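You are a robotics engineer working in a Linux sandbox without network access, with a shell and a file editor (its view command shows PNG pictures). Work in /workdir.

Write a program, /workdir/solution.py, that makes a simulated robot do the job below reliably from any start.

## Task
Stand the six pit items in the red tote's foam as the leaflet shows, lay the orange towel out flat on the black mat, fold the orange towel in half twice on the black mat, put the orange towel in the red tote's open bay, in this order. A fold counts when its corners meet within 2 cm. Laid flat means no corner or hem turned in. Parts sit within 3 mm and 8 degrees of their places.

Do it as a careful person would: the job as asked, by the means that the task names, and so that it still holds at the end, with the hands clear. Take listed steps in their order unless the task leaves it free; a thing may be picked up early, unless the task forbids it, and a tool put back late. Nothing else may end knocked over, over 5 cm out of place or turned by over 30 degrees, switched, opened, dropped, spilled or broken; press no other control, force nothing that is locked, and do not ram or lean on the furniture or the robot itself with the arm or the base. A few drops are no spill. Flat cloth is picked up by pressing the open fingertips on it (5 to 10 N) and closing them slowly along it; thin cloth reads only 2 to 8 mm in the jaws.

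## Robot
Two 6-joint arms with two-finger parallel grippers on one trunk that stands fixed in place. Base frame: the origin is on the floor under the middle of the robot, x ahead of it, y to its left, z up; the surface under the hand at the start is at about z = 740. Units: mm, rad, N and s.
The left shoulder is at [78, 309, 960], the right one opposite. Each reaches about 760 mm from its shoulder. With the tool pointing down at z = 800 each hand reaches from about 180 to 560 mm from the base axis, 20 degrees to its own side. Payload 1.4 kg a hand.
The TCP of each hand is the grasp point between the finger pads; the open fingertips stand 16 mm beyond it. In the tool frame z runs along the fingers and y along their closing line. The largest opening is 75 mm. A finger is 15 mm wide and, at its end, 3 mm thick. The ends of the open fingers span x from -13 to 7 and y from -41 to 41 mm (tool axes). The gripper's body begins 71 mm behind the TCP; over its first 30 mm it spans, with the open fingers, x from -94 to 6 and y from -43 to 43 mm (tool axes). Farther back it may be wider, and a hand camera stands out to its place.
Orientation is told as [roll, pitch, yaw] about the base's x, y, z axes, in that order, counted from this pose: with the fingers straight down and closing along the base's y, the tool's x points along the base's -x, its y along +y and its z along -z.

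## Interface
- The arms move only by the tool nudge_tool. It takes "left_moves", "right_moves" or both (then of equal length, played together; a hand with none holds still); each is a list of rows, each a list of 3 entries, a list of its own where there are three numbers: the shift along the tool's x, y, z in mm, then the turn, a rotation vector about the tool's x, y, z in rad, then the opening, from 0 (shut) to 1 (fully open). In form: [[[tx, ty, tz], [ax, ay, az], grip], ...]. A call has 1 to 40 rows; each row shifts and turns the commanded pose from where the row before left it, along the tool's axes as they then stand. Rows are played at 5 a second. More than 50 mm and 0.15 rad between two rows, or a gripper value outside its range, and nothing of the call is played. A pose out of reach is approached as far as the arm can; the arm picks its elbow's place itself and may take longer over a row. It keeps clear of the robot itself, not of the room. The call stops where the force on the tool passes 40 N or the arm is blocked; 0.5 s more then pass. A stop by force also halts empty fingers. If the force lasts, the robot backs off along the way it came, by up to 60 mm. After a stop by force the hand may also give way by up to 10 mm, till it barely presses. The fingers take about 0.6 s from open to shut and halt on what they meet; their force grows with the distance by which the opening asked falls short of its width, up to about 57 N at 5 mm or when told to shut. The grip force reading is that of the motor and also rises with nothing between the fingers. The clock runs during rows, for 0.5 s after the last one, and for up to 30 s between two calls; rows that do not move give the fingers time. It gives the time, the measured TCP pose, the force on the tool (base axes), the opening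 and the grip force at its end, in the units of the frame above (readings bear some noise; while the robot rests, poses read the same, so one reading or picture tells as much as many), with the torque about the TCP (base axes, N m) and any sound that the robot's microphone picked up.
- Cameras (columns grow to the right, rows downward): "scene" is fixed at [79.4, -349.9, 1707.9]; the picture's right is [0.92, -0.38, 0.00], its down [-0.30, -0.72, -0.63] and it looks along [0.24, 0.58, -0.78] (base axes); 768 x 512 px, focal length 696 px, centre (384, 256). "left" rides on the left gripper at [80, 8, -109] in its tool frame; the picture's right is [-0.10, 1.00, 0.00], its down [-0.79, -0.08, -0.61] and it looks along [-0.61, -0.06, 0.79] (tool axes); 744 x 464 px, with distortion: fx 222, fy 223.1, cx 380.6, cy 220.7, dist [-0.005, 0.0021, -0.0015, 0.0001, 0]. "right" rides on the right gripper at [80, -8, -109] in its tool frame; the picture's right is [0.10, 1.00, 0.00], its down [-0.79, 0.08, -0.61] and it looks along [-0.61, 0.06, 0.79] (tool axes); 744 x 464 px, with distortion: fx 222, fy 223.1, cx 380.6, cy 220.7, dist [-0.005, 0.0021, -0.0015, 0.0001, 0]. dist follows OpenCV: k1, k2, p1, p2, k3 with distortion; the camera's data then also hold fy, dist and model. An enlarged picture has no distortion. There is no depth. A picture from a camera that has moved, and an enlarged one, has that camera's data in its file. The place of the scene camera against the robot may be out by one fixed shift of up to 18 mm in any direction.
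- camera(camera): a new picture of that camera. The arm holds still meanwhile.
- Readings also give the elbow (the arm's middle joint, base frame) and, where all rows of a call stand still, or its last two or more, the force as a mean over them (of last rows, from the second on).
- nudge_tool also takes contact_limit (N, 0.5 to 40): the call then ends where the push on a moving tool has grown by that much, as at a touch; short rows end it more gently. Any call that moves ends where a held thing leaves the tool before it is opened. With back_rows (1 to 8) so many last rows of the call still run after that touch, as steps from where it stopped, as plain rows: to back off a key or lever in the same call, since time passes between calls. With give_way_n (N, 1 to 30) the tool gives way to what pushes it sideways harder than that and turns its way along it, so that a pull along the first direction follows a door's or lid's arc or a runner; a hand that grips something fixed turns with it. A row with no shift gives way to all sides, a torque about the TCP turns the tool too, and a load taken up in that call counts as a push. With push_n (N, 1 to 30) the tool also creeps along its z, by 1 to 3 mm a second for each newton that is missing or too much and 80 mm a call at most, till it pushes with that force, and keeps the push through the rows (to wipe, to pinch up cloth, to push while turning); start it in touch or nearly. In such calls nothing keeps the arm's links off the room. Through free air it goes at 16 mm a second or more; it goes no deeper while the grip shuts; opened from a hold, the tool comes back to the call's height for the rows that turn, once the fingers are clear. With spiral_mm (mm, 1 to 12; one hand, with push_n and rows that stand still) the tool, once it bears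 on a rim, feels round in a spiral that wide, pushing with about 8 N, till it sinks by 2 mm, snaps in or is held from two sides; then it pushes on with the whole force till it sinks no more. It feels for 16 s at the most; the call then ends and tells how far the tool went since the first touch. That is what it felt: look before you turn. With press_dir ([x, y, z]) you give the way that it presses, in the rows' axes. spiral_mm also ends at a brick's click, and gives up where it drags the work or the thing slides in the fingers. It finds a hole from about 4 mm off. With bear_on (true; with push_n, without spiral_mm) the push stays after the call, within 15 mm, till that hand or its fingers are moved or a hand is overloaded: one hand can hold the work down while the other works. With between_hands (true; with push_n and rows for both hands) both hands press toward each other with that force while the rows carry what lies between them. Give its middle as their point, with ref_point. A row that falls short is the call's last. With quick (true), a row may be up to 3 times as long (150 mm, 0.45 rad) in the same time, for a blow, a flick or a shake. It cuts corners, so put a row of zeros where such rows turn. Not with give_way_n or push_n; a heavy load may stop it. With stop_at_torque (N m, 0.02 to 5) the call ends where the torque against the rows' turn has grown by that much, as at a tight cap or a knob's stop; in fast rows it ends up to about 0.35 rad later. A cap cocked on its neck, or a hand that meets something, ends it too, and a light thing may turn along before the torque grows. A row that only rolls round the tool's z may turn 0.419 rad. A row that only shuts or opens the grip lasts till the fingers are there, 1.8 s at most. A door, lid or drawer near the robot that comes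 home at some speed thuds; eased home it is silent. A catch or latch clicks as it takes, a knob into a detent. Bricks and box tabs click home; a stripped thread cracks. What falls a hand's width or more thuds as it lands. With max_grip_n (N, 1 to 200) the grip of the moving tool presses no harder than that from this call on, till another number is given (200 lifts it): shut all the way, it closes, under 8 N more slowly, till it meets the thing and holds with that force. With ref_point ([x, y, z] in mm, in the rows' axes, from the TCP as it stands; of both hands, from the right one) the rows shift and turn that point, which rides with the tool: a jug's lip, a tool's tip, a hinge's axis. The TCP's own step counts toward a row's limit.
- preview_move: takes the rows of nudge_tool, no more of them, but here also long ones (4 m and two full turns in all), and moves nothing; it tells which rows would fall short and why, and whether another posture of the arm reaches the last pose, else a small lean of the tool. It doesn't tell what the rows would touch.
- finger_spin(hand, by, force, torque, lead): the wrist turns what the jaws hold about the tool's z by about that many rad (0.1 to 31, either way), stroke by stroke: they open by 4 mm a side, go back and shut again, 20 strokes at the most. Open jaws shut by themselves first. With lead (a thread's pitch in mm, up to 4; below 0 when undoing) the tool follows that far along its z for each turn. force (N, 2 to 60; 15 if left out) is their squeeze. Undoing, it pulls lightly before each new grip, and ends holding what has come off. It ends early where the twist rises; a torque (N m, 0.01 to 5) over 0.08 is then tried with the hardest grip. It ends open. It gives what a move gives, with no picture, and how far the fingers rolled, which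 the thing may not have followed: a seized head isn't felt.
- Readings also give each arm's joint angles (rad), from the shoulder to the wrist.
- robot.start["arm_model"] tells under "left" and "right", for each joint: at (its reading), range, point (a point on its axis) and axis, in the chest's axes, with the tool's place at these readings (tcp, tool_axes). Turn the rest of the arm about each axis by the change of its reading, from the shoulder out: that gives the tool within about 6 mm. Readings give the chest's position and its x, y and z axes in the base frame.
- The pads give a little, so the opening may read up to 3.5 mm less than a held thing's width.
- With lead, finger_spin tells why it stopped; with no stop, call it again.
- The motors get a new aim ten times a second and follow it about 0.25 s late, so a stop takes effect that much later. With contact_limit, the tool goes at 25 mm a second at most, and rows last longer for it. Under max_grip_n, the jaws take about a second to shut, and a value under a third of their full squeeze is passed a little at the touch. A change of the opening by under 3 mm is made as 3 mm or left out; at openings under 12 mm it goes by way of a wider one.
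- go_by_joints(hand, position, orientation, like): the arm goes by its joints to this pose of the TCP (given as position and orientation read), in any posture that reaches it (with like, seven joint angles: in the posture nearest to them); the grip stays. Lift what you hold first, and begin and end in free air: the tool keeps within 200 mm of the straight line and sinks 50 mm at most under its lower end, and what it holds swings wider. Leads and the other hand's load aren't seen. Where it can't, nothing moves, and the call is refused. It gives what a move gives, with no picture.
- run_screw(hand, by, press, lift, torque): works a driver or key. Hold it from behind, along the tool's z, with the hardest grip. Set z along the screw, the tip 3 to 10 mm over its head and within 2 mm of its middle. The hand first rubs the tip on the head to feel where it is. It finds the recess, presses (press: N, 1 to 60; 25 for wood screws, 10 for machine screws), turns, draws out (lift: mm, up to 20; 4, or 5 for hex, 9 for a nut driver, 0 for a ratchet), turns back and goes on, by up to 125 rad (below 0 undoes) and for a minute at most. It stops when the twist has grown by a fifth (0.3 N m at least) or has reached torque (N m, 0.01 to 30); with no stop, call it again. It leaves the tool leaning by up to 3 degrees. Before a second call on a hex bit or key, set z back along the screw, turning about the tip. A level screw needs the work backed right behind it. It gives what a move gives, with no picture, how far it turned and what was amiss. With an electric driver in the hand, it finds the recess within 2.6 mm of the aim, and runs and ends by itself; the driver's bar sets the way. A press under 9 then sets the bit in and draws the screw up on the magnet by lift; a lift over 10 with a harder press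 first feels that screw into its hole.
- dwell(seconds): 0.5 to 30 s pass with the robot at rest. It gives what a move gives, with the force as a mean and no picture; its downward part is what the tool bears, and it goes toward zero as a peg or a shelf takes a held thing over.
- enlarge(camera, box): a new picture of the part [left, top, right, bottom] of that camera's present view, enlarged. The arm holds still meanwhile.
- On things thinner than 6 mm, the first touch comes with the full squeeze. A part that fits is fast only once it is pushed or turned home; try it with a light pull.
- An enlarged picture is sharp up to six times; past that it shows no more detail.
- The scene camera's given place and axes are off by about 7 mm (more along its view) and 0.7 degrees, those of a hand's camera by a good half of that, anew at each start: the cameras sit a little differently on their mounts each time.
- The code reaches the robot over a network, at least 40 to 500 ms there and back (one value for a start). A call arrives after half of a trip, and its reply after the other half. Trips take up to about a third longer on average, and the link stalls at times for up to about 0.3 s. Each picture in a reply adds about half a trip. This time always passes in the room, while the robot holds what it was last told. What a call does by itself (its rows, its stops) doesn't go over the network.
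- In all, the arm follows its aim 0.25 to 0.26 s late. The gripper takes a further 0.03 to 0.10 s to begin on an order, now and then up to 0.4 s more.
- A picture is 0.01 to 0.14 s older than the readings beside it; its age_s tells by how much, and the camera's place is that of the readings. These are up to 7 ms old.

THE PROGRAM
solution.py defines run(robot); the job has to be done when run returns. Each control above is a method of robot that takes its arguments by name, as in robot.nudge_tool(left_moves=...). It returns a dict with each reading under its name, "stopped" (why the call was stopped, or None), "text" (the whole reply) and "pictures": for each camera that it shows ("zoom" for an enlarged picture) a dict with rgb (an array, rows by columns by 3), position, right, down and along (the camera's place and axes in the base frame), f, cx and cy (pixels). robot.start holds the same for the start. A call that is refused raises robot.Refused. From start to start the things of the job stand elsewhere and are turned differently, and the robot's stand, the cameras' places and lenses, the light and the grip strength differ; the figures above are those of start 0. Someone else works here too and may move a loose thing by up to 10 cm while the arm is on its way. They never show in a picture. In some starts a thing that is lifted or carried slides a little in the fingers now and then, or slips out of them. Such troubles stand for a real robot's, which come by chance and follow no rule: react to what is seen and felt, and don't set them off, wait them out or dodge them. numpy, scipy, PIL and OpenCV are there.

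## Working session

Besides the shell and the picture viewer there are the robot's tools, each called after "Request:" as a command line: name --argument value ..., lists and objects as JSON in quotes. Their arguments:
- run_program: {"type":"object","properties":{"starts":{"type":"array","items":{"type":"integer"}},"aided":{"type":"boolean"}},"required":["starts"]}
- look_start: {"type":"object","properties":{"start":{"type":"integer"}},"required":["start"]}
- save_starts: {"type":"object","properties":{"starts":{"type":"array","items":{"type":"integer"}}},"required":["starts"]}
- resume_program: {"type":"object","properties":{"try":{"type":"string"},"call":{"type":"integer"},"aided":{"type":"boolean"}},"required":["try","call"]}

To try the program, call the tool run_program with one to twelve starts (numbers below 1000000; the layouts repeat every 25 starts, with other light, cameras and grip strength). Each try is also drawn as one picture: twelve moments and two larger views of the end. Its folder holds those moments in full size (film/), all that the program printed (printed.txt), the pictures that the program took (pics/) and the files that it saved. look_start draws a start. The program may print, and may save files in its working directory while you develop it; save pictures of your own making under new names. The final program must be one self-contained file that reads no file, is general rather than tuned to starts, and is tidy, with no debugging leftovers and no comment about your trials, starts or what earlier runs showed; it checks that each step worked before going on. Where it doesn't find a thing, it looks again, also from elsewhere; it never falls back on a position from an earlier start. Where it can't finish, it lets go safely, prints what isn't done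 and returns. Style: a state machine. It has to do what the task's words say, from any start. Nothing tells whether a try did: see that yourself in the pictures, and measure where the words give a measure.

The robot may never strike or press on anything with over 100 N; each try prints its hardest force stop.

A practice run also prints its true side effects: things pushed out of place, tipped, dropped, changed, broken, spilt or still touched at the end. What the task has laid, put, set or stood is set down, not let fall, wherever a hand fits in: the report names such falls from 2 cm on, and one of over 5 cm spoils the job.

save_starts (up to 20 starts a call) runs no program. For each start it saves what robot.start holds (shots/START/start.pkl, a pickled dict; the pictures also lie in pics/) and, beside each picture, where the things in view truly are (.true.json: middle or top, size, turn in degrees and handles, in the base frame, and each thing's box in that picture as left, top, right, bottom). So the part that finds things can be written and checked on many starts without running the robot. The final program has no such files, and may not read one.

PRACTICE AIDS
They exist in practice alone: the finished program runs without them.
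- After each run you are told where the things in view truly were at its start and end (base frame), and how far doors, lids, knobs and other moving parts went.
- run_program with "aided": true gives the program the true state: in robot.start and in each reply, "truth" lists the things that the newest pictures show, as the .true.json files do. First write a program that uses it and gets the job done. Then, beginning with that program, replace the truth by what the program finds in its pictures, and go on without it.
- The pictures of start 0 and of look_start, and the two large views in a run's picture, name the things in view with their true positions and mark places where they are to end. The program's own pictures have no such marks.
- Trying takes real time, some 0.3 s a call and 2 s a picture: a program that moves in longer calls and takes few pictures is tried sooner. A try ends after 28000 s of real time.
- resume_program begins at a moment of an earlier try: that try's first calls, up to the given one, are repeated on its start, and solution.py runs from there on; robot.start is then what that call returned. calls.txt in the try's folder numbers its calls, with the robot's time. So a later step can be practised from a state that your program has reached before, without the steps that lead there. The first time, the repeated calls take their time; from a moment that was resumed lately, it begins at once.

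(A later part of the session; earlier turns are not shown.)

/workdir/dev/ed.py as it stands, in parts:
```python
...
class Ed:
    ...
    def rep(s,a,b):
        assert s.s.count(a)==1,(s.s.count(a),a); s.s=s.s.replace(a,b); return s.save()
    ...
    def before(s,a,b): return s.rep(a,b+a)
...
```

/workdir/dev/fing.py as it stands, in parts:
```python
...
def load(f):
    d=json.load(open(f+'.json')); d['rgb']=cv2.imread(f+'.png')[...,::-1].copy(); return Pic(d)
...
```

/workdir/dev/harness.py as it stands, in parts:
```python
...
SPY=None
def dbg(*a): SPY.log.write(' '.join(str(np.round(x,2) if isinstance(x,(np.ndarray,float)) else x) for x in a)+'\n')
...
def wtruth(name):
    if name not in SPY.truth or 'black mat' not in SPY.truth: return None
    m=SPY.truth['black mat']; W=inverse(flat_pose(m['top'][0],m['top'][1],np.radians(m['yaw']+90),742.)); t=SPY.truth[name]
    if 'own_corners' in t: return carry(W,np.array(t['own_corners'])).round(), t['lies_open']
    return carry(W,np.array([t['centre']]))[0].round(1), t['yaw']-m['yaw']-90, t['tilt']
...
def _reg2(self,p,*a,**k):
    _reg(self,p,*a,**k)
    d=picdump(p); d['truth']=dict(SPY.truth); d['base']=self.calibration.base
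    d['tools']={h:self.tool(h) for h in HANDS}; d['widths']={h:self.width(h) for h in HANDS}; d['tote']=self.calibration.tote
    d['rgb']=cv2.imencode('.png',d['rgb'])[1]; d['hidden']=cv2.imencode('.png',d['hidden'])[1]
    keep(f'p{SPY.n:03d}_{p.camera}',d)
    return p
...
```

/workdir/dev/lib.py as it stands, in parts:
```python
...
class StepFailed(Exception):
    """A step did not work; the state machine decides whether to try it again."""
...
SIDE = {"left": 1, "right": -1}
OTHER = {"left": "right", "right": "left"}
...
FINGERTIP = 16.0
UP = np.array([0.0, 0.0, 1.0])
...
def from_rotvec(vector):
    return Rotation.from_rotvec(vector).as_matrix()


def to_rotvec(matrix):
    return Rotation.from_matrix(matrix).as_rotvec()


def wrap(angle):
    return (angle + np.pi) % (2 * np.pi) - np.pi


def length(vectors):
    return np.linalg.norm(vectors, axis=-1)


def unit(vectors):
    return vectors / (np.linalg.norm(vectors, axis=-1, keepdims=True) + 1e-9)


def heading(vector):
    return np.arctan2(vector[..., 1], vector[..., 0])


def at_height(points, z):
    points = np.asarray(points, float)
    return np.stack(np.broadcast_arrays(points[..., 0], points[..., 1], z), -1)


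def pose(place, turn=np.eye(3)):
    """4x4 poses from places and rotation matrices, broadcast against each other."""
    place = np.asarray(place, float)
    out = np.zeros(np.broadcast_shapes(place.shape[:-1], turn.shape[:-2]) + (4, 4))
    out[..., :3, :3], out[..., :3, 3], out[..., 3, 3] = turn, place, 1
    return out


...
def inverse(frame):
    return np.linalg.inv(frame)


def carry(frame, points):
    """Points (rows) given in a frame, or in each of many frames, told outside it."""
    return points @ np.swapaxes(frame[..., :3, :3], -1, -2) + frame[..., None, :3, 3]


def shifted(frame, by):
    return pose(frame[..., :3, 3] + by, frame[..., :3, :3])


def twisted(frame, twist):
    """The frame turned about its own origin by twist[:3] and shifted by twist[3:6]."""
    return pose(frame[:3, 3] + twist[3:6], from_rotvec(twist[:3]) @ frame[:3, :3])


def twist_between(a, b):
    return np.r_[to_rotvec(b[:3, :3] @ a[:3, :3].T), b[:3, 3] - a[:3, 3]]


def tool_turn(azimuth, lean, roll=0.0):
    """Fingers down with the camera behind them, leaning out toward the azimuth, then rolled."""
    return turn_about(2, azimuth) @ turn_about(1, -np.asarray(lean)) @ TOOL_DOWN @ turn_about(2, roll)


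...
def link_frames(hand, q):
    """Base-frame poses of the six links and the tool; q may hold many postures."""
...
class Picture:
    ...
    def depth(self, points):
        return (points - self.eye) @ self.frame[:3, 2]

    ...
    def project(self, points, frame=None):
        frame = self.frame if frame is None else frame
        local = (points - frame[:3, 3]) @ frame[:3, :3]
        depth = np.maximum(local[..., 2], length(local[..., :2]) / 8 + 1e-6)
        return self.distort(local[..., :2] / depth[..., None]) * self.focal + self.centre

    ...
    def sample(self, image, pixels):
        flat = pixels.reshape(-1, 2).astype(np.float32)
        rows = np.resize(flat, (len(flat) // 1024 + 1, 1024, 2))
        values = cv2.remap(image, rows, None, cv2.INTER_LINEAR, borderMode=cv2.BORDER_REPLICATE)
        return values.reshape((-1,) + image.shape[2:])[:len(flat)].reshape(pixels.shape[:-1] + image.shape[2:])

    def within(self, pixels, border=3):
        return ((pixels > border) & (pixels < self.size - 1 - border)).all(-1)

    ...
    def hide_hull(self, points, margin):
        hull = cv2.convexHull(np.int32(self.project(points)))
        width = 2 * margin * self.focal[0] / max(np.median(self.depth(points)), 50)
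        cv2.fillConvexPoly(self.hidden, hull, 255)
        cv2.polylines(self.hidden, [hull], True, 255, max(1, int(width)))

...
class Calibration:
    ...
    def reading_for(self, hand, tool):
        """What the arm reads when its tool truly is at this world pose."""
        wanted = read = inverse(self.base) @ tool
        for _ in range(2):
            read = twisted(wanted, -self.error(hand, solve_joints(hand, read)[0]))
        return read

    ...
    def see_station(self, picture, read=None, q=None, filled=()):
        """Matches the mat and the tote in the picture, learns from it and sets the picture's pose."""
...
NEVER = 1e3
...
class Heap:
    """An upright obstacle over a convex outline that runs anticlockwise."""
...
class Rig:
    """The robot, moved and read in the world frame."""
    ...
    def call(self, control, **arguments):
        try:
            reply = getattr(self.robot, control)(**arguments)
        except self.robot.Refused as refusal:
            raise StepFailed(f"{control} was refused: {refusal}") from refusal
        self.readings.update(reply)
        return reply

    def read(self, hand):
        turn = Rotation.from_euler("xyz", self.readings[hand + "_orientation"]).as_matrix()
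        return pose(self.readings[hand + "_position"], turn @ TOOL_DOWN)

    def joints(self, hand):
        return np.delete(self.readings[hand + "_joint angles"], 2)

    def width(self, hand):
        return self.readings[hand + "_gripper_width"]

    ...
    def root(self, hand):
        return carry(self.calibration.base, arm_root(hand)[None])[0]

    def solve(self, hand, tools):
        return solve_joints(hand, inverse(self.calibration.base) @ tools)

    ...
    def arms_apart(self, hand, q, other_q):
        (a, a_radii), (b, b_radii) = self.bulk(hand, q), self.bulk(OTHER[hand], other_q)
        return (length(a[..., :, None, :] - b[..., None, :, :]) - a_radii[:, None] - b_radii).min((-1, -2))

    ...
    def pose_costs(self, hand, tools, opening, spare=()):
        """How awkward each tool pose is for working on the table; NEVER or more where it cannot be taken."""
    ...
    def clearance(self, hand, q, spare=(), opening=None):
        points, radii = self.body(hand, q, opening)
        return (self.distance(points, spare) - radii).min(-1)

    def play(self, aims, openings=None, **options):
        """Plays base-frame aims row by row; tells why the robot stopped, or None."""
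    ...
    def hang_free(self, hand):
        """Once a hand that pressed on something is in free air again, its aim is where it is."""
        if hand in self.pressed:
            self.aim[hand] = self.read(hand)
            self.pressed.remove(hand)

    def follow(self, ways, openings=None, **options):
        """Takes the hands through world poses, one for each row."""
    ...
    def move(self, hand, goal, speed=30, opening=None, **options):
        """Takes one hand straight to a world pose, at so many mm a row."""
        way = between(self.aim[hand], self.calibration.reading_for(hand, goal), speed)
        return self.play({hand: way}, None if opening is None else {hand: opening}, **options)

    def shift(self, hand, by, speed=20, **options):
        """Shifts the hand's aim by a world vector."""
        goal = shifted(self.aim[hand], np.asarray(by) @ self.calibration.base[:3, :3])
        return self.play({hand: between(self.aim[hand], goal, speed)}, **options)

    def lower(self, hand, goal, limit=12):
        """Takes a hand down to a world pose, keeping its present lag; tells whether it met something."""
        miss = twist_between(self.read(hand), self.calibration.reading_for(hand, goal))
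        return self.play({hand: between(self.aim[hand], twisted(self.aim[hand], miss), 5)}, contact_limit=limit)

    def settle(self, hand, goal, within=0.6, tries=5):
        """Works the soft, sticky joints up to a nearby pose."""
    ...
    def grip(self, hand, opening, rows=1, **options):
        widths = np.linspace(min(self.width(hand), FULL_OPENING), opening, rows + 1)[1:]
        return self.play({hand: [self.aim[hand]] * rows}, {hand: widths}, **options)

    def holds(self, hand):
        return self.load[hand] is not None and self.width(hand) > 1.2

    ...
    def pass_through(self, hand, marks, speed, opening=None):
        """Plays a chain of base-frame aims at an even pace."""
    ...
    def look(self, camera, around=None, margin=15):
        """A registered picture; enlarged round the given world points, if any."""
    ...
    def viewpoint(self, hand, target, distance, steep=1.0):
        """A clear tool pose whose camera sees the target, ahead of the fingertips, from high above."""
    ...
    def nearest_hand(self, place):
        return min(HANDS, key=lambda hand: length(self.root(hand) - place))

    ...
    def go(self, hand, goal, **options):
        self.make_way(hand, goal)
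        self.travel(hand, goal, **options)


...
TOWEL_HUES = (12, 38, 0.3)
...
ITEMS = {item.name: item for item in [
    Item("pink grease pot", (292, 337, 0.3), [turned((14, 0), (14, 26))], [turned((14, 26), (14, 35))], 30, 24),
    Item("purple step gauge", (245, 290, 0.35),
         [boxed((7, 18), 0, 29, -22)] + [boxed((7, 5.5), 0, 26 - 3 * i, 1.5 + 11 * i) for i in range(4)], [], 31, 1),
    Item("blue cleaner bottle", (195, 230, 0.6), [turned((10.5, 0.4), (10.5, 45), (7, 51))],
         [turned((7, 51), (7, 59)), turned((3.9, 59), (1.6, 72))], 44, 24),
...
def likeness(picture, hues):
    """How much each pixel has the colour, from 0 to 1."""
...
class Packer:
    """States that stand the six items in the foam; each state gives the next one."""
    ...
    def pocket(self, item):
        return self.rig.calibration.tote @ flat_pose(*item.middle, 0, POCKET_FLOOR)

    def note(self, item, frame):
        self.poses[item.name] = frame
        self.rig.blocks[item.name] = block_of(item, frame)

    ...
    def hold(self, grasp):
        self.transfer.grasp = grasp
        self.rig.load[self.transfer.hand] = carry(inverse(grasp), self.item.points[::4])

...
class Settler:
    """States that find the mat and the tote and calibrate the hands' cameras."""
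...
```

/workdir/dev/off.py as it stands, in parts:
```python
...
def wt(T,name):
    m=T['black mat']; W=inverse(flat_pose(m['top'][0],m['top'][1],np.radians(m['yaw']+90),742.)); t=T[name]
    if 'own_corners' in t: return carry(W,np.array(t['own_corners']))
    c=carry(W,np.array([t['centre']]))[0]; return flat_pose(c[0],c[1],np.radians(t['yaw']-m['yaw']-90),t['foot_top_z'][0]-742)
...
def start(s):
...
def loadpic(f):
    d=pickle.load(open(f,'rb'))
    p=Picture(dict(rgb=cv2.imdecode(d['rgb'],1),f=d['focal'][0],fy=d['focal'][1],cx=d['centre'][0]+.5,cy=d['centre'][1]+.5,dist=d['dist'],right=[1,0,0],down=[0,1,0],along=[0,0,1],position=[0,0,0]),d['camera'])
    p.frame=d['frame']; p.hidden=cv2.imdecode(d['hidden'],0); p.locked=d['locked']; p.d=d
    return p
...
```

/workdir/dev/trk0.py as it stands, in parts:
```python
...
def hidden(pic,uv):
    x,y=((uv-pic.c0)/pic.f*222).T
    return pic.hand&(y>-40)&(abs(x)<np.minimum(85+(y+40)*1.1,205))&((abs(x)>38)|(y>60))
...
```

View /tmp/m.png

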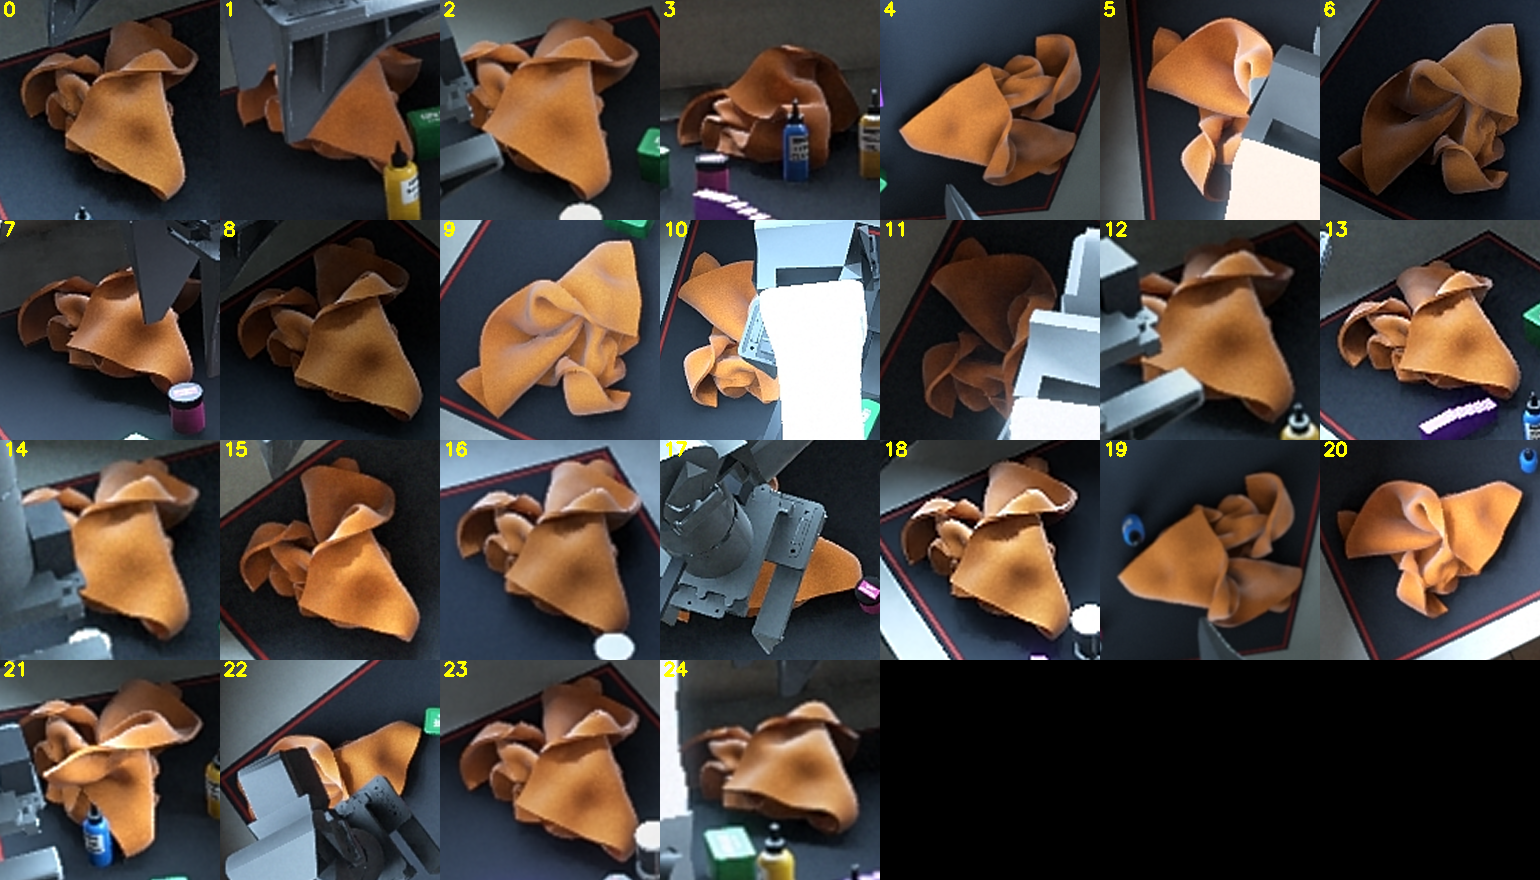

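```bash
cd /workdir; cat dev/ed.py dev/build.py; grep -n "pass_through\|towel" src/40_items.py src/35_finding.py; sed -n '/^class Packer/,/def plan/p' src/40_items.py | head -120
```

```text
import glob
class Ed:
    def __init__(s,n): s.f=glob.glob(f'/workdir/src/{n}_*.py')[0] if isinstance(n,int) or n.isdigit() else n; s.s=open(s.f).read()
    def rep(s,a,b):
        assert s.s.count(a)==1,(s.s.count(a),a); s.s=s.s.replace(a,b); return s.save()
    def span(s,a,z,b):
        assert s.s.count(a)==1,(s.s.count(a),a); i=s.s.index(a); j=s.s.index(z,i+1) if z else len(s.s); s.s=s.s[:i]+b+s.s[j:]; return s.save()
    def before(s,a,b): return s.rep(a,b+a)
    def save(s): open(s.f,'w').write(s.s); return s
import glob,sys,symtable,builtins,ast,re
parts=[open(f).read().rstrip()+'\n' for f in sorted(glob.glob('/workdir/src/*.py'))]
code='\n\n'.join(parts)
open('/workdir/dev/lib.py','w').write(code)
def check(code):
    top=symtable.symtable(code,'s','exec')
    known={s.get_name() for s in top.get_symbols() if s.is_assigned() or s.is_imported() or s.is_namespace()}|set(dir(builtins))
    def walk(t):
        for s in t.get_symbols():
            if s.is_referenced() and (s.is_global() or t is top) and s.get_name() not in known|{'self'}: print('UNDEFINED',s.get_name(),'in',t.get_name())
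        for c in t.get_children(): walk(c)
    walk(top)
    tree=ast.parse(code)
    defined=set(re.findall(r'def (\w+)',code))|set(re.findall(r'^    (\w+)(?:, (?:\w+))* ?[:=]',code,re.M))
    for n in ast.walk(tree):
        if isinstance(n,ast.Attribute) and isinstance(n.ctx,ast.Store): defined.add(n.attr)
    for n in ast.walk(tree):
        if isinstance(n,ast.Attribute) and n.attr not in defined:
            v=n.value; nm=v.id if isinstance(v,ast.Name) else v.attr if isinstance(v,ast.Attribute) else None
            if nm in('self','rig','picture','calibration','item','transfer','cloth'): print('NO ATTR',nm,n.attr,n.lineno)
if len(sys.argv)>1:
    if sys.argv[1]!='final':
        code+='\n\n'+open('/workdir/dev/harness.py').read()+''.join('\n\n'+open(f).read() for f in sys.argv[1:])
    open('/workdir/solution.py','w').write(code)
    compile(code,'solution.py','exec')
check(code)
src/40_items.py:66:        heap = towel_heap(pictures)
src/40_items.py:68:            rig.blocks["towel"] = heap
src/35_finding.py:196:def towel_heap(pictures):
src/35_finding.py:197:    """The crumpled towel as an obstacle: where all the pictures that show the place are orange."""
class Packer:
    """States that stand the six items in the foam; each state gives the next one."""

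    def __init__(self, rig):
        self.rig = rig
        self.poses = {}
        self.item = self.transfer = self.tote_home = None
        self.drawn_out = False
        self.setbacks = Counter()
        self.chance = np.random.default_rng(0)

    def undone(self):
        return [f"stand the {name} in the foam" for name in ITEMS if name not in self.rig.filled]

    def begin(self):
        rig = self.rig
        pictures = [rig.look(camera, MAT_CORNERS, margin=8) for camera in ("scene",) + HANDS]
        self.tote_home = rig.calibration.tote
        self.survey(pictures, 0.5)
        heap = towel_heap(pictures)
        if heap is not None:
            rig.blocks["towel"] = heap
        return self.choose

    def choose(self):
        waiting = [item for name, item in ITEMS.items() if name not in self.rig.filled and self.setbacks[name] < 12]
        if not waiting:
            return self.finish
        for self.item in waiting:
            if self.item.name not in self.poses:
                return self.search
        swept = self.swept_by_tote()
        in_the_way = [item for item in waiting
                      if swept is not None and swept.across(carry(self.poses[item.name], item.points)).min() < 0]
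        if swept is not None and not in_the_way:
            return self.draw_tote_out
        self.item = (in_the_way or waiting)[0]
        self.transfer = self.plan(swept)
        return self.hover

    def search(self):
        rig, item = self.rig, self.item
        for hand, target in rig.lookouts():
            rig.go(hand, rig.viewpoint(hand, target, 300), opening=FULL_OPENING)
            rig.look(hand)
            picture = rig.look(hand, target + at_height(ring(8) * 190, 0.0))
            self.survey([picture], 0.6)
            sure, frame = find_item(picture, item, rig.calibration.tote, tipped=True)
            if sure > 0.3 and self.examine(hand, item, frame):
                return self.choose
        self.setbacks[item.name] += 5
        raise StepFailed(f"the {item.name} is nowhere to be seen")

    def hover(self):
        rig, item, transfer = self.rig, self.item, self.transfer
        tool = transfer.start @ transfer.grasp
        tool[2, 3] = carry(transfer.start, item.points)[:, 2].max() + FINGERTIP + 20
        rig.go(transfer.hand, tool, opening=FULL_OPENING)
        self.survey([rig.look(transfer.hand)], 0.68)
        if not self.examine(transfer.hand, item, self.poses[item.name]):
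            raise StepFailed(f"the {item.name} is not where it was seen")
        self.note(item, like_turn(item, self.poses[item.name], transfer.start))
        if length(carry(self.poses[item.name] - transfer.start, item.points)).max() < 7:
            return self.pick
        self.setbacks[item.name] += 0.4
        return self.choose

    def pick(self):
        rig, item, transfer, hand = self.rig, self.item, self.transfer, self.transfer.hand
        tool = self.poses[item.name] @ transfer.grasp
        rig.grip(hand, transfer.width + PICK_PLAY)
        rig.settle(hand, shifted(tool, (rig.tool(hand)[2, 3] - tool[2, 3] - 10) * UP), within=3.5, tries=3)
        if rig.lower(hand, tool):
            raise StepFailed(f"the fingers met something on their way down to the {item.name}")
        rig.settle(hand, tool, within=1.3, tries=3)
        rig.grip(hand, transfer.width - 1, rows=3, max_grip_n=ITEM_GRIP_N)
        rig.grip(hand, 0)
        if not -4.5 < rig.width(hand) - transfer.width < 2.5:
            raise StepFailed(f"the fingers did not close on the {item.name}")
        grasp = inverse(self.poses[item.name]) @ rig.tool(hand)
        across = carry(inverse(grasp), item.points)[:, 1]
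        self.forget(item)
        self.hold(grasp @ pose([0, (across.min() + across.max()) / 2, 0]))
        rig.shift(hand, 25 * UP, speed=12)
        return self.carry_over

    def carry_over(self):
        rig, hand = self.rig, self.transfer.hand
        self.check_hold()
        goal = self.end_tool(32 if self.transfer.into_pocket else 18)
        rig.make_way(hand, goal)
        rig.glide(hand, goal)
        self.look_in_hand()
        return self.insert if self.transfer.into_pocket else self.set_down

    def insert(self):
        rig, hand = self.rig, self.transfer.hand
        depth = FOAM_TOP - POCKET_FLOOR
        for attempt in range(4):
            if rig.pose_costs(hand, self.end_tool(4)[None], rig.width(hand))[0] >= NEVER:
                raise StepFailed(f"the {self.item.name} sits badly in the fingers")
            rig.settle(hand, self.end_tool(depth + 7), within=1.5)
            self.look_in_hand()
            rig.settle(hand, self.end_tool(depth + 2), within=0.6)
            rig.shift(hand, -24 * UP, speed=3, contact_limit=8)
            if attempt and self.height_left() > 3.5:
                rig.play({hand: [rig.aim[hand]] * 2}, push_n=8, spiral_mm=4, press_dir=(-rig.tool(hand)[2, :3]).tolist())
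            self.check_hold()
            if self.height_left() < 7:
                return self.release
            rig.shift(hand, (30 if attempt else 20) * UP, speed=10)
            rig.hang_free(hand)
            rig.calibration.loosen("tote", [1, 1, 0.005])
        raise StepFailed(f"the {self.item.name} does not go into its pocket")

    def set_down(self):
        self.rig.settle(self.transfer.hand, self.end_tool(6), within=2, tries=3)
        self.rig.shift(self.transfer.hand, -14 * UP, speed=3, contact_limit=6)
        return self.release
```

```bash
cd /workdir/dev; cat > e_.py <<'E'
from ed import Ed
e=Ed(30)
e.span('    def pass_through(self, hand','    def rest_pose','''    def pass_through(self, marks, speed, opening=None):
        """Plays equally long chains of base-frame aims, one for each hand, at an even pace."""
        marks = {hand: [self.aim[hand], *way] for hand, way in marks.items()}
        steps = {hand: np.array([twist_between(a, b) for a, b in zip(way, way[1:])]) for hand, way in marks.items()}
        pace = np.max([np.maximum(length(way[:, 3:]) / speed, length(way[:, :3]) / 0.135) for way in steps.values()], 0)
        time = np.r_[0, np.cumsum(pace + 1e-6)]
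        rows = np.interp(np.linspace(0, time[-1], int(np.ceil(time[-1])) + 1)[1:-1], time, np.arange(len(time)))
        aims = {hand: [twisted(way[int(row)], steps[hand][int(row)] * (row % 1)) for row in rows] + way[-1:] * 2
                for hand, way in marks.items()}
        stopped = self.play(aims, None if opening is None else dict.fromkeys(marks, opening))
        for hand, way in marks.items():
            if stopped or length(self.read(hand)[:3, 3] - way[-1][:3, 3]) > 35:
                raise StepFailed(f"the {hand} arm fell short ({stopped})")

''')
e.rep('self.pass_through(hand, np.concatenate([self.aim[hand][None], link_frames(hand, way[1:])[6]]), speed, opening)','self.pass_through({hand: link_frames(hand, way[1:])[6]}, speed, opening)')
e.rep('''        marks = [self.aim[hand]] + [self.calibration.reading_for(hand, tool) for tool in tools[cost.argmin()]]
        self.pass_through(hand, np.array(marks), speed)
''','''        self.pass_through({hand: [self.calibration.reading_for(hand, tool) for tool in tools[cost.argmin()]]}, speed)
''')
e.span('    def follow(self','    def move(','')
e.span('        by_robot = picture.hidden.copy()','    def snapshot','''        by_robot = picture.hidden.copy()
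        loads = [carry(self.tool(other), load) for other, load in self.load.items() if load is not None]
        for points in loads + [block.corners() for name, block in self.blocks.items() if name != "towel"]:
            if len(points) and picture.depth(points).min() > 20:
                picture.hide_hull(points, 2)
        picture.covered = cv2.dilate(picture.hidden, np.ones((9, 9)))
        picture.orange = likeness(picture, TOWEL_HUES)
        picture.hidden[cv2.dilate(cv2.erode(picture.orange, np.ones((5, 5))), np.ones((9, 9))) > 0.5] = 255
        self.calibration.see_station(picture, *arm, filled=self.filled)
        picture.hidden = by_robot
        return picture

''')
e.rep('''        """Rests the other arm if it is near this hand's way to the goal."""''','''        """Rests the other arm if it is free and near this hand's way to the goal."""''')
e.rep('        if self.arms_apart(hand, way, self.joints(OTHER[hand])).min() < 70:','        if not self.holds(OTHER[hand]) and self.arms_apart(hand, way, self.joints(OTHER[hand])).min() < 70:')
Ed(20).rep('''        self.locked, self.merit = False, 0.0
''','''        self.covered = self.orange = None
        self.locked, self.merit = False, 0.0
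''')
E
python3 e_.py; grep -n "follow(" ../src/*.py
cat > ../src/45_cloth.py <<'E'
# ---------------------------------------------------------------- seeing and handling cloth

LONG_SIDE, SHORT_SIDE = 400.0, 280.0
DIAGONAL = np.hypot(LONG_SIDE, SHORT_SIDE)
CELL = 2.0
TABLE_GRID = np.stack(np.meshgrid(np.arange(-194, 240, CELL), np.arange(-560, 330, CELL)), -1)
PINCH_OPENING = 50.0
FROM_TIPS = pose([0, 0, -FINGERTIP])
NO_POINTS = np.zeros((0, 3))


def bearing(angle):
    return np.stack([np.cos(angle), np.sin(angle)], -1)


@dataclass
class Corner:
    """A corner of the towel's outline; blunt is how far the cloth stays short of where its sides would meet."""
    place: np.ndarray
    inward: float
    angle: float
    blunt: float

    def pinch_middles(self, closings):
        """For each closing direction, the place nearest to the corner where both fingertips are on the cloth."""
        normals = bearing(self.inward + (np.pi - self.angle) / 2 * np.array([1, -1]))
        depths = 12 + (PINCH_OPENING / 2 - 3) * abs(bearing(closings) @ normals.T)
        return self.place + depths @ np.linalg.inv(normals).T + max(self.blunt - 4, 0) * bearing(self.inward)


class Spread:
    """What the towel covers of a level plane: the places that are orange in all the pictures that show them."""

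    def __init__(self, pictures, z=3.0):
        orange, seen = np.ones(TABLE_GRID.shape[:2], bool), np.zeros(TABLE_GRID.shape[:2], bool)
        for picture in pictures:
            pixels = picture.project(at_height(TABLE_GRID, z))
            is_orange = picture.sample(picture.orange, pixels) > 0.5
            shown = picture.within(pixels) & (is_orange | (picture.sample(picture.covered, pixels) == 0))
            orange &= is_orange | ~shown
            seen |= shown
        cloth = cv2.morphologyEx(np.uint8(orange & seen), cv2.MORPH_CLOSE, np.ones((3, 3)))
        contours = cv2.findContours(cloth, cv2.RETR_EXTERNAL, cv2.CHAIN_APPROX_NONE)[0]
        contour = max(contours, key=cv2.contourArea, default=np.zeros((1, 1, 2), np.int32))
        self.area = cv2.contourArea(contour) * CELL ** 2
        if self.area < 2000:
            raise StepFailed("the towel is not in sight")
        self.cloth = cv2.fillPoly(np.zeros_like(cloth), [contour], 1)
        self.middle = TABLE_GRID[self.cloth > 0].mean(0)
        columns, rows = contour[:, 0].T
        self.rim = gaussian_filter1d(TABLE_GRID[rows, columns], 1, axis=0, mode="wrap")
        self.open_ended = cv2.dilate(np.uint8(~seen), np.ones((5, 5)))[rows, columns] > 0
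        self.corners = self.find_corners()

    def find_corners(self):
        def along(steps):
            return np.roll(self.rim, -steps, 0)

        sides = np.stack([unit(along(17) - along(4)), unit(along(-17) - along(-4))], 1)
        angles = (heading(sides[:, 0]) - heading(sides[:, 1])) % (2 * np.pi)
        sharpness = -((heading(along(12) - self.rim) - heading(along(-12) - self.rim)) % (2 * np.pi))
        unsure = maximum_filter1d(np.uint8(self.open_ended), 25, mode="wrap")
        peaks = (sharpness == maximum_filter1d(sharpness, 21, mode="wrap")) & (angles < 2.3) & (unsure == 0)
        corners = []
        for i in np.nonzero(peaks)[0]:
            angle = max(angles[i], 0.8)
            inward = heading(sides[i, 1]) + angles[i] / 2
            normals = bearing(inward + (np.pi - angle) / 2 * np.array([-1, 1]))
            place = np.linalg.solve(normals, np.sum(normals * [along(6)[i], along(-6)[i]], 1) - CELL / 2)
            corners.append(Corner(place, inward, angle, length(self.rim - place).min()))
        return corners

    def corner_near(self, place, within):
        corner = min(self.corners, key=lambda corner: length(corner.place - place), default=None)
        if corner is None or length(corner.place - place) > within:
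            raise StepFailed("a corner of the towel is not where it should be")
        return corner


class ClothHands:
    """The rig's hands at work on the towel."""

    def __init__(self, rig):
        self.rig = rig

    def tips(self, hand):
        return (self.rig.tool(hand) @ inverse(FROM_TIPS))[:3, 3]

    def view(self, hand, place, distance):
        rig = self.rig
        rig.go(hand, rig.viewpoint(hand, at_height(place, 0.0), distance), opening=0)
        return rig.look(hand)

    def survey(self, place, z=3.0):
        """The whole outline of the towel, which lies free; looks again where a part of it is hidden."""
        rig, pictures = self.rig, []
        hand = rig.nearest_hand(at_height(place, 0.0))
        rig.rest(OTHER[hand])
        for distance in (420, 340, 300):
            pictures.append(self.view(hand, place, distance))
            spread = Spread(pictures, z)
            if spread.open_ended.sum() < 12:
                break
            place = spread.rim[gaussian_filter1d(np.float32(spread.open_ended), 25, mode="wrap").argmax()]
        rig.blocks["towel"] = Heap(cv2.convexHull(np.float32(spread.rim))[:, 0], 40.0)
        return spread

    def pinch_pose(self, hand, corner, closing=None):
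        """The best tool pose for pinching a corner, closing along the given heading if it can, and its cost."""
        azimuth, lean = (grid.ravel() for grid in np.meshgrid(np.radians(np.arange(0, 360, 10)) + (closing or 0),
                                                              np.radians(np.arange(-18, 50, 6))))
        middles = corner.pinch_middles(azimuth + np.pi / 2)
        tools = pose(at_height(middles, 0.0), tool_turn(azimuth, lean)) @ FROM_TIPS
        costs = self.rig.pose_costs(hand, shifted(tools, 8 * UP), PINCH_OPENING, spare=("towel",))
        costs += length(middles - corner.place) / 50
        if closing is not None:
            costs += 2 * abs(np.cos(azimuth - closing))
        return tools[costs.argmin()], costs.min()

    def pinch(self, hand, corner, closing=None):
        """Looks closely at a corner, presses both fingertips on it and closes them; tells where the corner lay."""
        rig = self.rig
        for _ in range(3):
            tool, cost = self.pinch_pose(hand, corner, closing)
            if cost >= NEVER:
                raise StepFailed(f"the {hand} hand does not reach the towel's corner")
            rig.go(hand, shifted(tool, 95 * UP), opening=PINCH_OPENING)
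            expected, corner = corner, Spread([rig.look(hand)]).corner_near(corner.place, 120)
            if length(corner.place - expected.place) < 25:
                break
        middle = corner.pinch_middles(heading(tool[:3, 1]))
        self.pinch_at(hand, pose(at_height(middle, 0.0), tool[:3, :3]) @ FROM_TIPS)
        return corner

    def pinch_at(self, hand, tool, opening=PINCH_OPENING):
        rig = self.rig
        rig.move(hand, shifted(tool, 35 * UP), opening=opening)
        rig.settle(hand, shifted(tool, 25 * UP), within=3, tries=2)
        rig.lower(hand, shifted(tool, -4 * UP))
        rows = [shifted(rig.aim[hand], -0.2 * i * UP) for i in range(1, 12)]
        if rig.play({hand: rows}, {hand: np.r_[opening, np.linspace(opening, 0, 10)]}, push_n=8,
                    press_dir=(-rig.tool(hand)[2, :3]).tolist(), max_grip_n=200):
            rig.grip(hand, 0)
        rig.load[hand] = NO_POINTS
        rig.shift(hand, 50 * UP, speed=15)
        rig.hang_free(hand)
        self.check_hold(hand)

    def check_hold(self, *hands):
        for hand in hands:
            if not self.rig.holds(hand):
                raise StepFailed(f"the {hand} hand does not hold the towel")

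    def sweep_poses(self, hand, points, rolls):
        """Tool poses that take the fingertips along the points, leaning as reach and room ask, and their cost."""
        rig, leans = self.rig, np.radians(np.arange(-24, 103, 6))
        azimuth = heading(points - rig.root(hand))
        tools = pose(points[:, None], tool_turn(azimuth[:, None], leans, rolls[:, None])) @ FROM_TIPS
        q, margin = rig.solve(hand, tools)
        trouble = 30 * np.maximum(0.12 - margin, 0) + 0.2 * np.maximum(5 - rig.clearance(hand, q, ("towel",), 5), 0)
        total, sources = np.zeros(len(leans)), []
        for cost in trouble + 0.2 * leans ** 2:
            onward = total + 15 * (leans[:, None] - leans) ** 2
            total = onward.min(1) + cost
            sources.append(onward.argmin(1))
        picks = list(itertools.accumulate(sources[:0:-1], lambda pick, source: source[pick], initial=total.argmin()))[::-1]
        tools = pose(points, tool_turn(azimuth, gaussian_filter1d(leans[picks], 0.7, mode="nearest"), rolls)) @ FROM_TIPS
        return tools, trouble[np.arange(len(picks)), picks].max()

    def sweep_cost(self, ways):
        """How hard it is for the hands to take their fingertips through these marks."""
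        return max(self.sweep_poses(hand, np.linspace(marks[:-1], marks[1:], 4, axis=1).reshape(-1, 3), np.zeros(1))[1]
                   for hand, marks in ways.items())

    def sweep(self, ways, closing=None, speed=35):
        """Takes the holding fingertips through marks, while the closing line turns to a heading or lies across the arm."""
        rig, aims = self.rig, {}
        for hand, marks in ways.items():
            marks = np.vstack([self.tips(hand), marks])
            points = np.linspace(marks[:-1], marks[1:], 11, axis=1)[:, 1:].reshape(-1, 3)
            share = np.minimum(np.arange(1, len(points) + 1) / 10, 1)
            roll = -SIDE[hand] * rig.joints(hand)[5]
            rolls = np.zeros(len(points))
            if closing is not None:
                rolls = heading(points - rig.root(hand)) - closing - np.pi / 2
                rolls = np.clip(rolls - np.pi * np.round((rolls.mean() - 0.3 * roll) / np.pi), -1.8, 1.8)
            tools = self.sweep_poses(hand, points, roll + share * (rolls - roll))[0]
            rest = to_rotvec(rig.tool(hand)[:3, :3] @ tools[0, :3, :3].T)
            tools = pose(points, from_rotvec((1 - share)[:, None] * rest) @ tools[:, :3, :3]) @ FROM_TIPS
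            aims[hand] = [rig.calibration.reading_for(hand, tool) for tool in tools]
        rig.pass_through(aims, speed)
        self.check_hold(*ways)

    def span(self):
        return length(self.tips("left") - self.tips("right"))

    def stretch(self, middle, along):
        """Holds the towel up between both hands and draws it taut; tells the fingertips' distance."""
        def part(span):
            self.sweep({hand: [middle + at_height(SIDE[hand] * span / 2 * bearing(along), 0.0)] for hand in HANDS}, along)

        wanted = 170.0
        part(wanted)
        while wanted < DIAGONAL and self.span() > wanted - 22:
            wanted += 45 if self.span() > wanted - 10 else 20
            part(wanted)
        span = self.span()
        part(span - 15)
        return span

    def release(self, *hands):
        """Opens the fingers slowly and lifts them off the cloth."""
        rig = self.rig
        heights = (0.3, 0.6, 0.9, 1.2, 12, 35, 65, 100)
        rig.play({hand: [shifted(rig.aim[hand], z * UP) for z in heights] for hand in hands},
                 dict.fromkeys(hands, np.minimum(np.arange(1, 9) / 3, 1) * PINCH_OPENING))
        rig.load.update(dict.fromkeys(hands))
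E
cat > ../src/50_towel.py <<'E'
# ---------------------------------------------------------------- laying the towel flat

HEM = 30.0


@dataclass
class Lay:
    """A place for the flat towel: its middle, the heading from its held edge to its free one, its width and depth."""
    middle: np.ndarray
    away: float
    width: float
    depth: float

    @property
    def along(self):
        """Heading of the held edge, from the right hand to the left one."""
        return self.away + np.pi / 2

    def marks(self, span, *steps):
        """Each hand's marks for steps given as distance from the middle toward the free edge, and height."""
        return {hand: np.array([at_height(self.middle + ahead * bearing(self.away)
                                          + SIDE[hand] * span / 2 * bearing(self.along), z) for ahead, z in steps])
                for hand in HANDS}

    def laying_marks(self, span):
        return self.marks(span, (self.depth / 2 + 25, self.depth - 5), (HEM - self.depth / 2, 25))


class Spreader:
    """States that lay the towel flat: hung from any place its lowest point is a corner, from a corner the opposite
    one; held by both of these it shows the other two."""

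    def __init__(self, rig):
        self.rig, self.cloth = rig, ClothHands(rig)
        self.lay = self.holder = self.trail_marks = self.tip = self.spread = None
        self.done = False

    def undone(self):
        return [] if self.done else ["lay the towel flat"]

    def begin(self):
        cloth = self.cloth
        lays = [Lay(np.array([-x, -y]), 0.0, LONG_SIDE, SHORT_SIDE) for x in (0, 10, 20, 35, 50) for y in (-15, 0, 15)]
        lays += [replace(lay, away=np.pi / 2, width=SHORT_SIDE, depth=LONG_SIDE) for lay in lays]
        self.lay = min(lays, key=lambda lay: cloth.sweep_cost(lay.laying_marks(lay.width - 2 * HEM))
                       + (length(lay.middle) / 30) ** 2 + lay.depth / 200)

        def trail_cost(choice):
            hand, marks = choice
            tip = Corner(marks[0, :2], heading(marks[1] - marks[0]), np.pi / 2, 0)
            return (cloth.sweep_cost({hand: marks}) + sum(cloth.pinch_pose(either, tip)[1] for either in HANDS)
                    + length(self.rig.root(hand)) / 100 + abs(marks[0, 0]) / 200)

        self.holder, self.trail_marks = min(
            ((hand, np.array([(x, -150 * SIDE[hand], DIAGONAL - 10), (x, 190 * SIDE[hand], DIAGONAL - 350)]))
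             for hand in HANDS for x in (-100, -70, -40)), key=trail_cost)
        return self.take_up

    def take_up(self):
        cloth = self.cloth
        spread = cloth.survey(np.zeros(2))

        def cost(corner):
            off_tip = 0 if self.tip is None else length(corner.place - self.tip.place)
            return cloth.pinch_pose(self.holder, corner)[1] + corner.blunt / 4 + abs(corner.angle - np.pi / 2) + off_tip / 20

        cloth.pinch(self.holder, min(spread.corners, key=cost))
        return self.trail

    def trail(self):
        """Hangs the towel from one hand and draws its lower end along the mat."""
        rig, cloth, holder, other = self.rig, self.cloth, self.holder, OTHER[self.holder]
        top, low = self.trail_marks
        rig.rest(other)
        cloth.sweep({holder: [at_height((cloth.tips(holder) + top * [1, 0, 0]) / 2, 330.0), top + 25 * UP]})
        rig.call("dwell", seconds=1.0)
        cloth.sweep({holder: self.trail_marks}, speed=22)
        spread = Spread([cloth.view(other, top[:2], 260)])
        self.tip = max(spread.corners, key=lambda corner: -SIDE[holder] * corner.place[1], default=None)
        if self.tip is not None and length(self.tip.place - low[:2]) + low[2] > DIAGONAL - 65 and self.tip.blunt < 10:
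            cloth.pinch(other, self.tip)
            return self.show_corners
        cloth.sweep({holder: [at_height(low, 40.0)]})
        cloth.release(holder)
        return self.take_up

    def show_corners(self):
        """Stretches the diagonal and draws the two hanging corners onto the mat, where one hand changes its hold."""
        rig, cloth = self.rig, self.cloth
        x = self.trail_marks[0, 0]
        span = cloth.stretch(np.array([x, 0, 300]), np.pi / 2)
        if span < DIAGONAL - 120:
            raise StepFailed("the hands do not hold opposite corners")
        drawing = Lay(np.zeros(2), 0.0, DIAGONAL, 0.0)
        cloth.sweep(min((drawing.marks(span - 15, (x, 290), (x, 250), (-135, 115 - x)) for x in range(-40, 61, 20)),
                        key=lambda marks: cloth.sweep_cost(marks) - marks["left"][0, 0] / 100), np.pi / 2, speed=22)
        offset = (self.lay.width ** 2 - self.lay.depth ** 2) / DIAGONAL / 2
        reach = 240 - cloth.tips("left")[2] - 135
        peaks = {hand: Corner(np.array([reach, SIDE[hand] * offset]), np.pi, np.pi / 2, 0) for hand in HANDS}
        hand = min(HANDS, key=lambda hand: cloth.pinch_pose(hand, peaks[hand])[1])
        cloth.sweep({hand: [at_height(cloth.tips(hand) * [1, 0.9, 1], 40.0)]}, np.pi / 2)
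        cloth.release(hand)
        spread = Spread([cloth.view(hand, peaks[hand].place, 280)])
        cloth.pinch(hand, spread.corner_near(peaks[hand].place, 90))
        return self.lay_flat

    def lay_flat(self):
        rig, cloth, lay = self.rig, self.cloth, self.lay
        span = cloth.stretch(at_height(lay.middle, lay.depth + 50), lay.along)
        if abs(span + 2 * HEM - lay.width) > 45:
            raise StepFailed("the hands do not hold the ends of the wanted edge")
        marks = lay.laying_marks(span - 10)
        cloth.sweep({hand: way[:1] + 30 * UP for hand, way in marks.items()}, lay.along, speed=22)
        rig.call("dwell", seconds=1.0)
        cloth.sweep(marks, lay.along, speed=18)
        cloth.release(*HANDS)
        return self.check_flat

    def check_flat(self):
        self.spread = self.cloth.survey(self.lay.middle)
        self.done = True
        return None

    def recover(self):
        return None
E
cat > tw.py <<'E'
def prep(robot):
    rig=Rig(robot); rig.filled=set(ITEMS)
    run_states(Settler(rig),2)
    P=Packer(rig)
    for it in ITEMS.values(): P.note(it,P.pocket(it))
    for h in HANDS: rig.look(h)
    for it in ITEMS.values(): P.note(it,P.pocket(it))
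    return rig
E
cat > ttrace.py <<'E'
def tw(tag=''):
    r=wtruth('orange towel')
    if r is None: return
    c,o=r; dbg('TOWEL',tag,c.astype(int).tolist(),o); return c
def film(rig,tag='',cam='scene'):
    if 'orange towel' not in SPY.truth: return
    p=rig.look(cam); return tw(tag)
def _wrapc(cls,n,after=None,before=None):
    f=getattr(cls,n)
    def g(self,*a,**k):
        if before: before(self,*a,**k)
        r=f(self,*a,**k)
        if after: after(self,r,*a,**k)
        return r
    setattr(cls,n,g)
def _cs(c): return f'({c.place[0]:.0f},{c.place[1]:.0f} a{np.degrees(c.angle):.0f} b{c.blunt:.0f})'
_wrapc(Spread,'__init__',lambda s,r,*a,**k:(dbg('  SPREAD area %.2f open %d'%(s.area/112000,s.open_ended.sum()),*map(_cs,s.corners)),tw()))
_wrapc(ClothHands,'pinch_at',lambda s,r,h,T,*a,**k:dbg('  PINCH',h,(T@inverse(FROM_TIPS))[:2,3].round(),'closing',np.degrees(heading(T[:3,1])).round(),'lean',np.degrees(np.arcsin(-T[2,0])).round(),'width',s.rig.width(h),'tips',s.tips(h).round()))
_wrapc(ClothHands,'stretch',lambda s,r,*a,**k:(dbg('  SPAN',r),film(s.rig,'stretched')))
_wrapc(ClothHands,'sweep',lambda s,r,ways,*a,**k:dbg('  swept',*[f'{h[0]} {np.round(ways[h][-1])} {s.tips(h).round()} lean {np.degrees(np.arccos(-s.rig.tool(h)[2,2])):.0f} w{s.rig.width(h)}' for h in ways]))
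_wrapc(ClothHands,'release',before=lambda s,*a:film(s.rig,'before release'))
def _rs(machine,patience):
    state=machine.begin
    while state is not None and patience>0:
        it=getattr(machine,'item',None)
        dbg('STATE',state.__name__,it.name if it else '',wtruth(it.name) if it else '','call',SPY.n,'real %.0f'%(time.time()-SPY.t0))
        try: state=state()
        except StepFailed as failure:
            print(f"Setback: {failure}."); state,patience=machine.recover,patience-1
run_states=_rs
E
cat > e9.py <<'E'
@harness
def run(robot):
    rig=prep(robot); S=Spreader(rig); run_states(S,1); dbg(S.lay,S.holder,S.trail_marks); film(rig,'end')
E
sed -i "s/d=picdump(p); d\['truth'\]/d=picdump(p); d['covered']=cv2.imencode('.png',p.covered)[1]; d['truth']/" harness.py
sed -i "s/p.locked=d\['locked'\]; p.d=d/p.locked=d['locked']; p.d=d; p.orange=likeness(p,TOWEL_HUES); p.covered=cv2.imdecode(d['covered'],0) if 'covered' in d else cv2.dilate(p.hidden,np.ones((9,9)))/" off.py
python3 build.py ../dev/tw.py ttrace.py e9.py
cat > t_sp.py <<'E'
from off import *
for f in ['020_start2/p024_left','020_start2/p049_left','019_start2/p050_left','019_start2/p020_left','019_start2/p011_right','019_start2/p003_scene']:
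    p=loadpic(f'/workdir/runs/{f}.pkl'); t=time.time(); s=Spread([p])
    print(f,round(s.area/112000,2),s.open_ended.sum(),[(c.place.round().tolist(),round(np.degrees(wrap(c.inward))),round(np.degrees(c.angle)),round(c.blunt,1)) for c in s.corners],wt(p.d['truth'],'orange towel').round().tolist(),round(time.time()-t,2))
for s in (4,2,6,12,13,14,15,20):
    rig,pics,T=start(s); S=Spreader(rig); P=Packer(rig)
    for it in ITEMS.values(): P.note(it,P.pocket(it))
    t=time.time(); S.begin(); print(s,S.lay,S.holder,S.trail_marks[0],round(S.cloth.sweep_cost(S.lay.laying_marks(S.lay.width-60)),2),round(S.cloth.sweep_cost({S.holder:S.trail_marks}),2),round(time.time()-t,1))
E
python3 t_sp.py | sed 's/np.float64//g'
```

```text
020_start2/p024_left 0.84 90 [([-163.0, -269.0], 69, 76, (6.7)), ([54.0, 149.0], -123, 89, (5.2)), ([73.0, -239.0], 112, 101, (5.7))] [[49.0, 145.0, 3.0], [77.0, -242.0, 1.0], [-179.0, -214.0, 2.0], [-222.0, 83.0, 0.0]] 0.02
020_start2/p049_left 0.29 60 [([-138.0, -221.0], 82, 46, (2.8)), ([-148.0, -160.0], -63, 46, (13.9)), ([-148.0, -85.0], -35, 100, (3.1)), ([-66.0, -51.0], -37, 83, (1.7)), ([114.0, -240.0], 110, 46, (22.9)), ([27.0, -204.0], 26, 59, (10.5)), ([21.0, -207.0], 112, 85, (10.8)), ([-37.0, -203.0], 97, 126, (4.6))] [[8.0, -91.0, 20.0], [110.0, -216.0, 3.0], [-148.0, -189.0, 3.0], [-63.0, -91.0, 13.0]] 0.02
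019_start2/p050_left 0.7 136 [([-101.0, -192.0], 41, 64, (4.1)), ([-111.0, -159.0], 53, 98, (0.9)), ([-120.0, -135.0], -13, 115, (2.8)), ([-117.0, -85.0], 17, 112, (1.5)), ([81.0, 187.0], -125, 91, (3.4))] [[76.0, 184.0, 3.0], [109.0, -213.0, 3.0], [-149.0, -136.0, 4.0], [-197.0, 143.0, 1.0]] 0.02
019_start2/p020_left 0.34 168 [([36.0, 110.0], -119, 113, (1.7)), ([-5.0, -194.0], 128, 115, (6.6))] [[41.0, 106.0, 5.0], [-38.0, -132.0, 3.0], [-114.0, -141.0, 57.0], [69.0, 75.0, 5.0]] 0.02
019_start2/p011_right 0.13 132 [([-153.0, -200.0], 41, 100, (5.8)), ([-93.0, -10.0], -94, 61, (11.0)), ([-73.0, -212.0], 117, 114, (5.8))] [[43.0, 107.0, 5.0], [-39.0, -132.0, 3.0], [-150.0, -138.0, 3.0], [70.0, 75.0, 5.0]] 0.02
019_start2/p003_scene 0.38 67 [([-76.0, 136.0], -58, 69, (12.5)), ([38.0, 115.0], -113, 126, (1.2)), ([74.0, 80.0], -161, 113, (2.7))] [[43.0, 107.0, 5.0], [-39.0, -132.0, 3.0], [-148.0, -138.0, 3.0], [70.0, 75.0, 5.0]] 0.02
4 Lay(middle=array([0, 0]), away=0.0, width=400.0, depth=280.0) left [ -40.         -150.          478.26222463] 0.06 0.0 0.8
2 Lay(middle=array([-10,   0]), away=0.0, width=400.0, depth=280.0) left [ -40.         -150.          478.26222463] 0.0 0.0 0.9
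6 Lay(middle=array([-10, -15]), away=0.0, width=400.0, depth=280.0) left [ -40.         -150.          478.26222463] 0.05 0.0 0.8
12 Lay(middle=array([0, 0]), away=0.0, width=400.0, depth=280.0) left [ -40.         -150.          478.26222463] 0.0 0.0 0.8
13 Lay(middle=array([-20, -15]), away=1.5707963267948966, width=280.0, depth=400.0) right [-100.          150.          478.26222463] 1.29 0.0 0.6
14 Lay(middle=array([0, 0]), away=0.0, width=400.0, depth=280.0) left [ -40.         -150.          478.26222463] 0.0 0.0 0.7
15 Lay(middle=array([0, 0]), away=0.0, width=400.0, depth=280.0) left [ -40.         -150.          478.26222463] 0.0 0.0 0.7
20 Lay(middle=array([0, 0]), away=1.5707963267948966, width=280.0, depth=400.0) right [-70.         150.         478.26222463] 0.02 0.0 0.7
```

Request:
resume_program --try "014_start2" --call 234 --aided true

```text
start 2: the program ran to its end; ended at 471 s after 13 calls; force stops 0; side effects: none; picture: runs/021_start2/film.png
truly, at the start (base frame, mm): yellow oil bottle middle [331.0, 49.0, 781.0], turned -98.0 degrees; blue cleaner bottle middle [533.0, 77.0, 778.0], turned 140.0 degrees; clear wheel tube middle [435.0, 94.0, 766.0], turned -50.0 degrees; green battery tin middle [536.0, 157.0, 759.0], turned -40.0 degrees; purple step gauge middle [372.0, 60.0, 756.0], turned -88.0 degrees; pink grease pot middle [284.0, -58.0, 759.0], turned 54.0 degrees; orange towel middle [460.0, 268.0, 768.0], its own corners [[373.0, 310.0, 745.0], [477.0, 198.0, 745.0], [396.0, 250.0, 769.0], [551.0, 367.0, 746.0]], 22% lying open; black mat top [435.0, 160.0, 742.0], turned -90.0 degrees; red tote's open bay top [471.0, -230.0, 744.0], turned -90.0 degrees; red tote middle [425.0, -230.0, 754.0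], turned -90.0 degrees
truly, at the end (base frame, mm): yellow oil bottle middle [303.0, -137.0, 793.0], turned -127.0 degrees; blue cleaner bottle middle [303.0, -187.0, 790.0], turned 108.0 degrees; clear wheel tube middle [302.0, -241.0, 778.0], turned -66.0 degrees; green battery tin middle [303.0, -307.0, 771.0], turned 90.0 degrees; purple step gauge middle [345.0, -194.0, 768.0], turned -90.0 degrees; pink grease pot middle [344.0, -288.0, 771.0], turned 54.0 degrees; orange towel middle [460.0, 268.0, 768.0], its own corners [[373.0, 310.0, 745.0], [477.0, 198.0, 745.0], [396.0, 250.0, 769.0], [551.0, 367.0, 746.0]], 22% lying open; black mat top [435.0, 160.0, 742.0], turned -90.0 degrees; red tote's open bay top [469.0, -229.0, 744.0], turned -90.0 degrees; black motor box middle [340.0, -470.0, 758.0], turned 7.0 degrees; yellow wheel box middle [348.0, -545.0, 755.0], turned -4.0 degrees; red tote middle [423.0, -229.0, 754.0], turned -90.0 degrees; shipping label middle [508.0, -505.0, 815.0], turned -90.0 degrees; white shell box middle [395.0, -630.0, 774.0], turned 0.0 degrees; label feeder middle [546.0, -505.0, 777.0], turned -90.0 degrees
Setback: a corner of the towel is not where it should be.
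real 48 s
```

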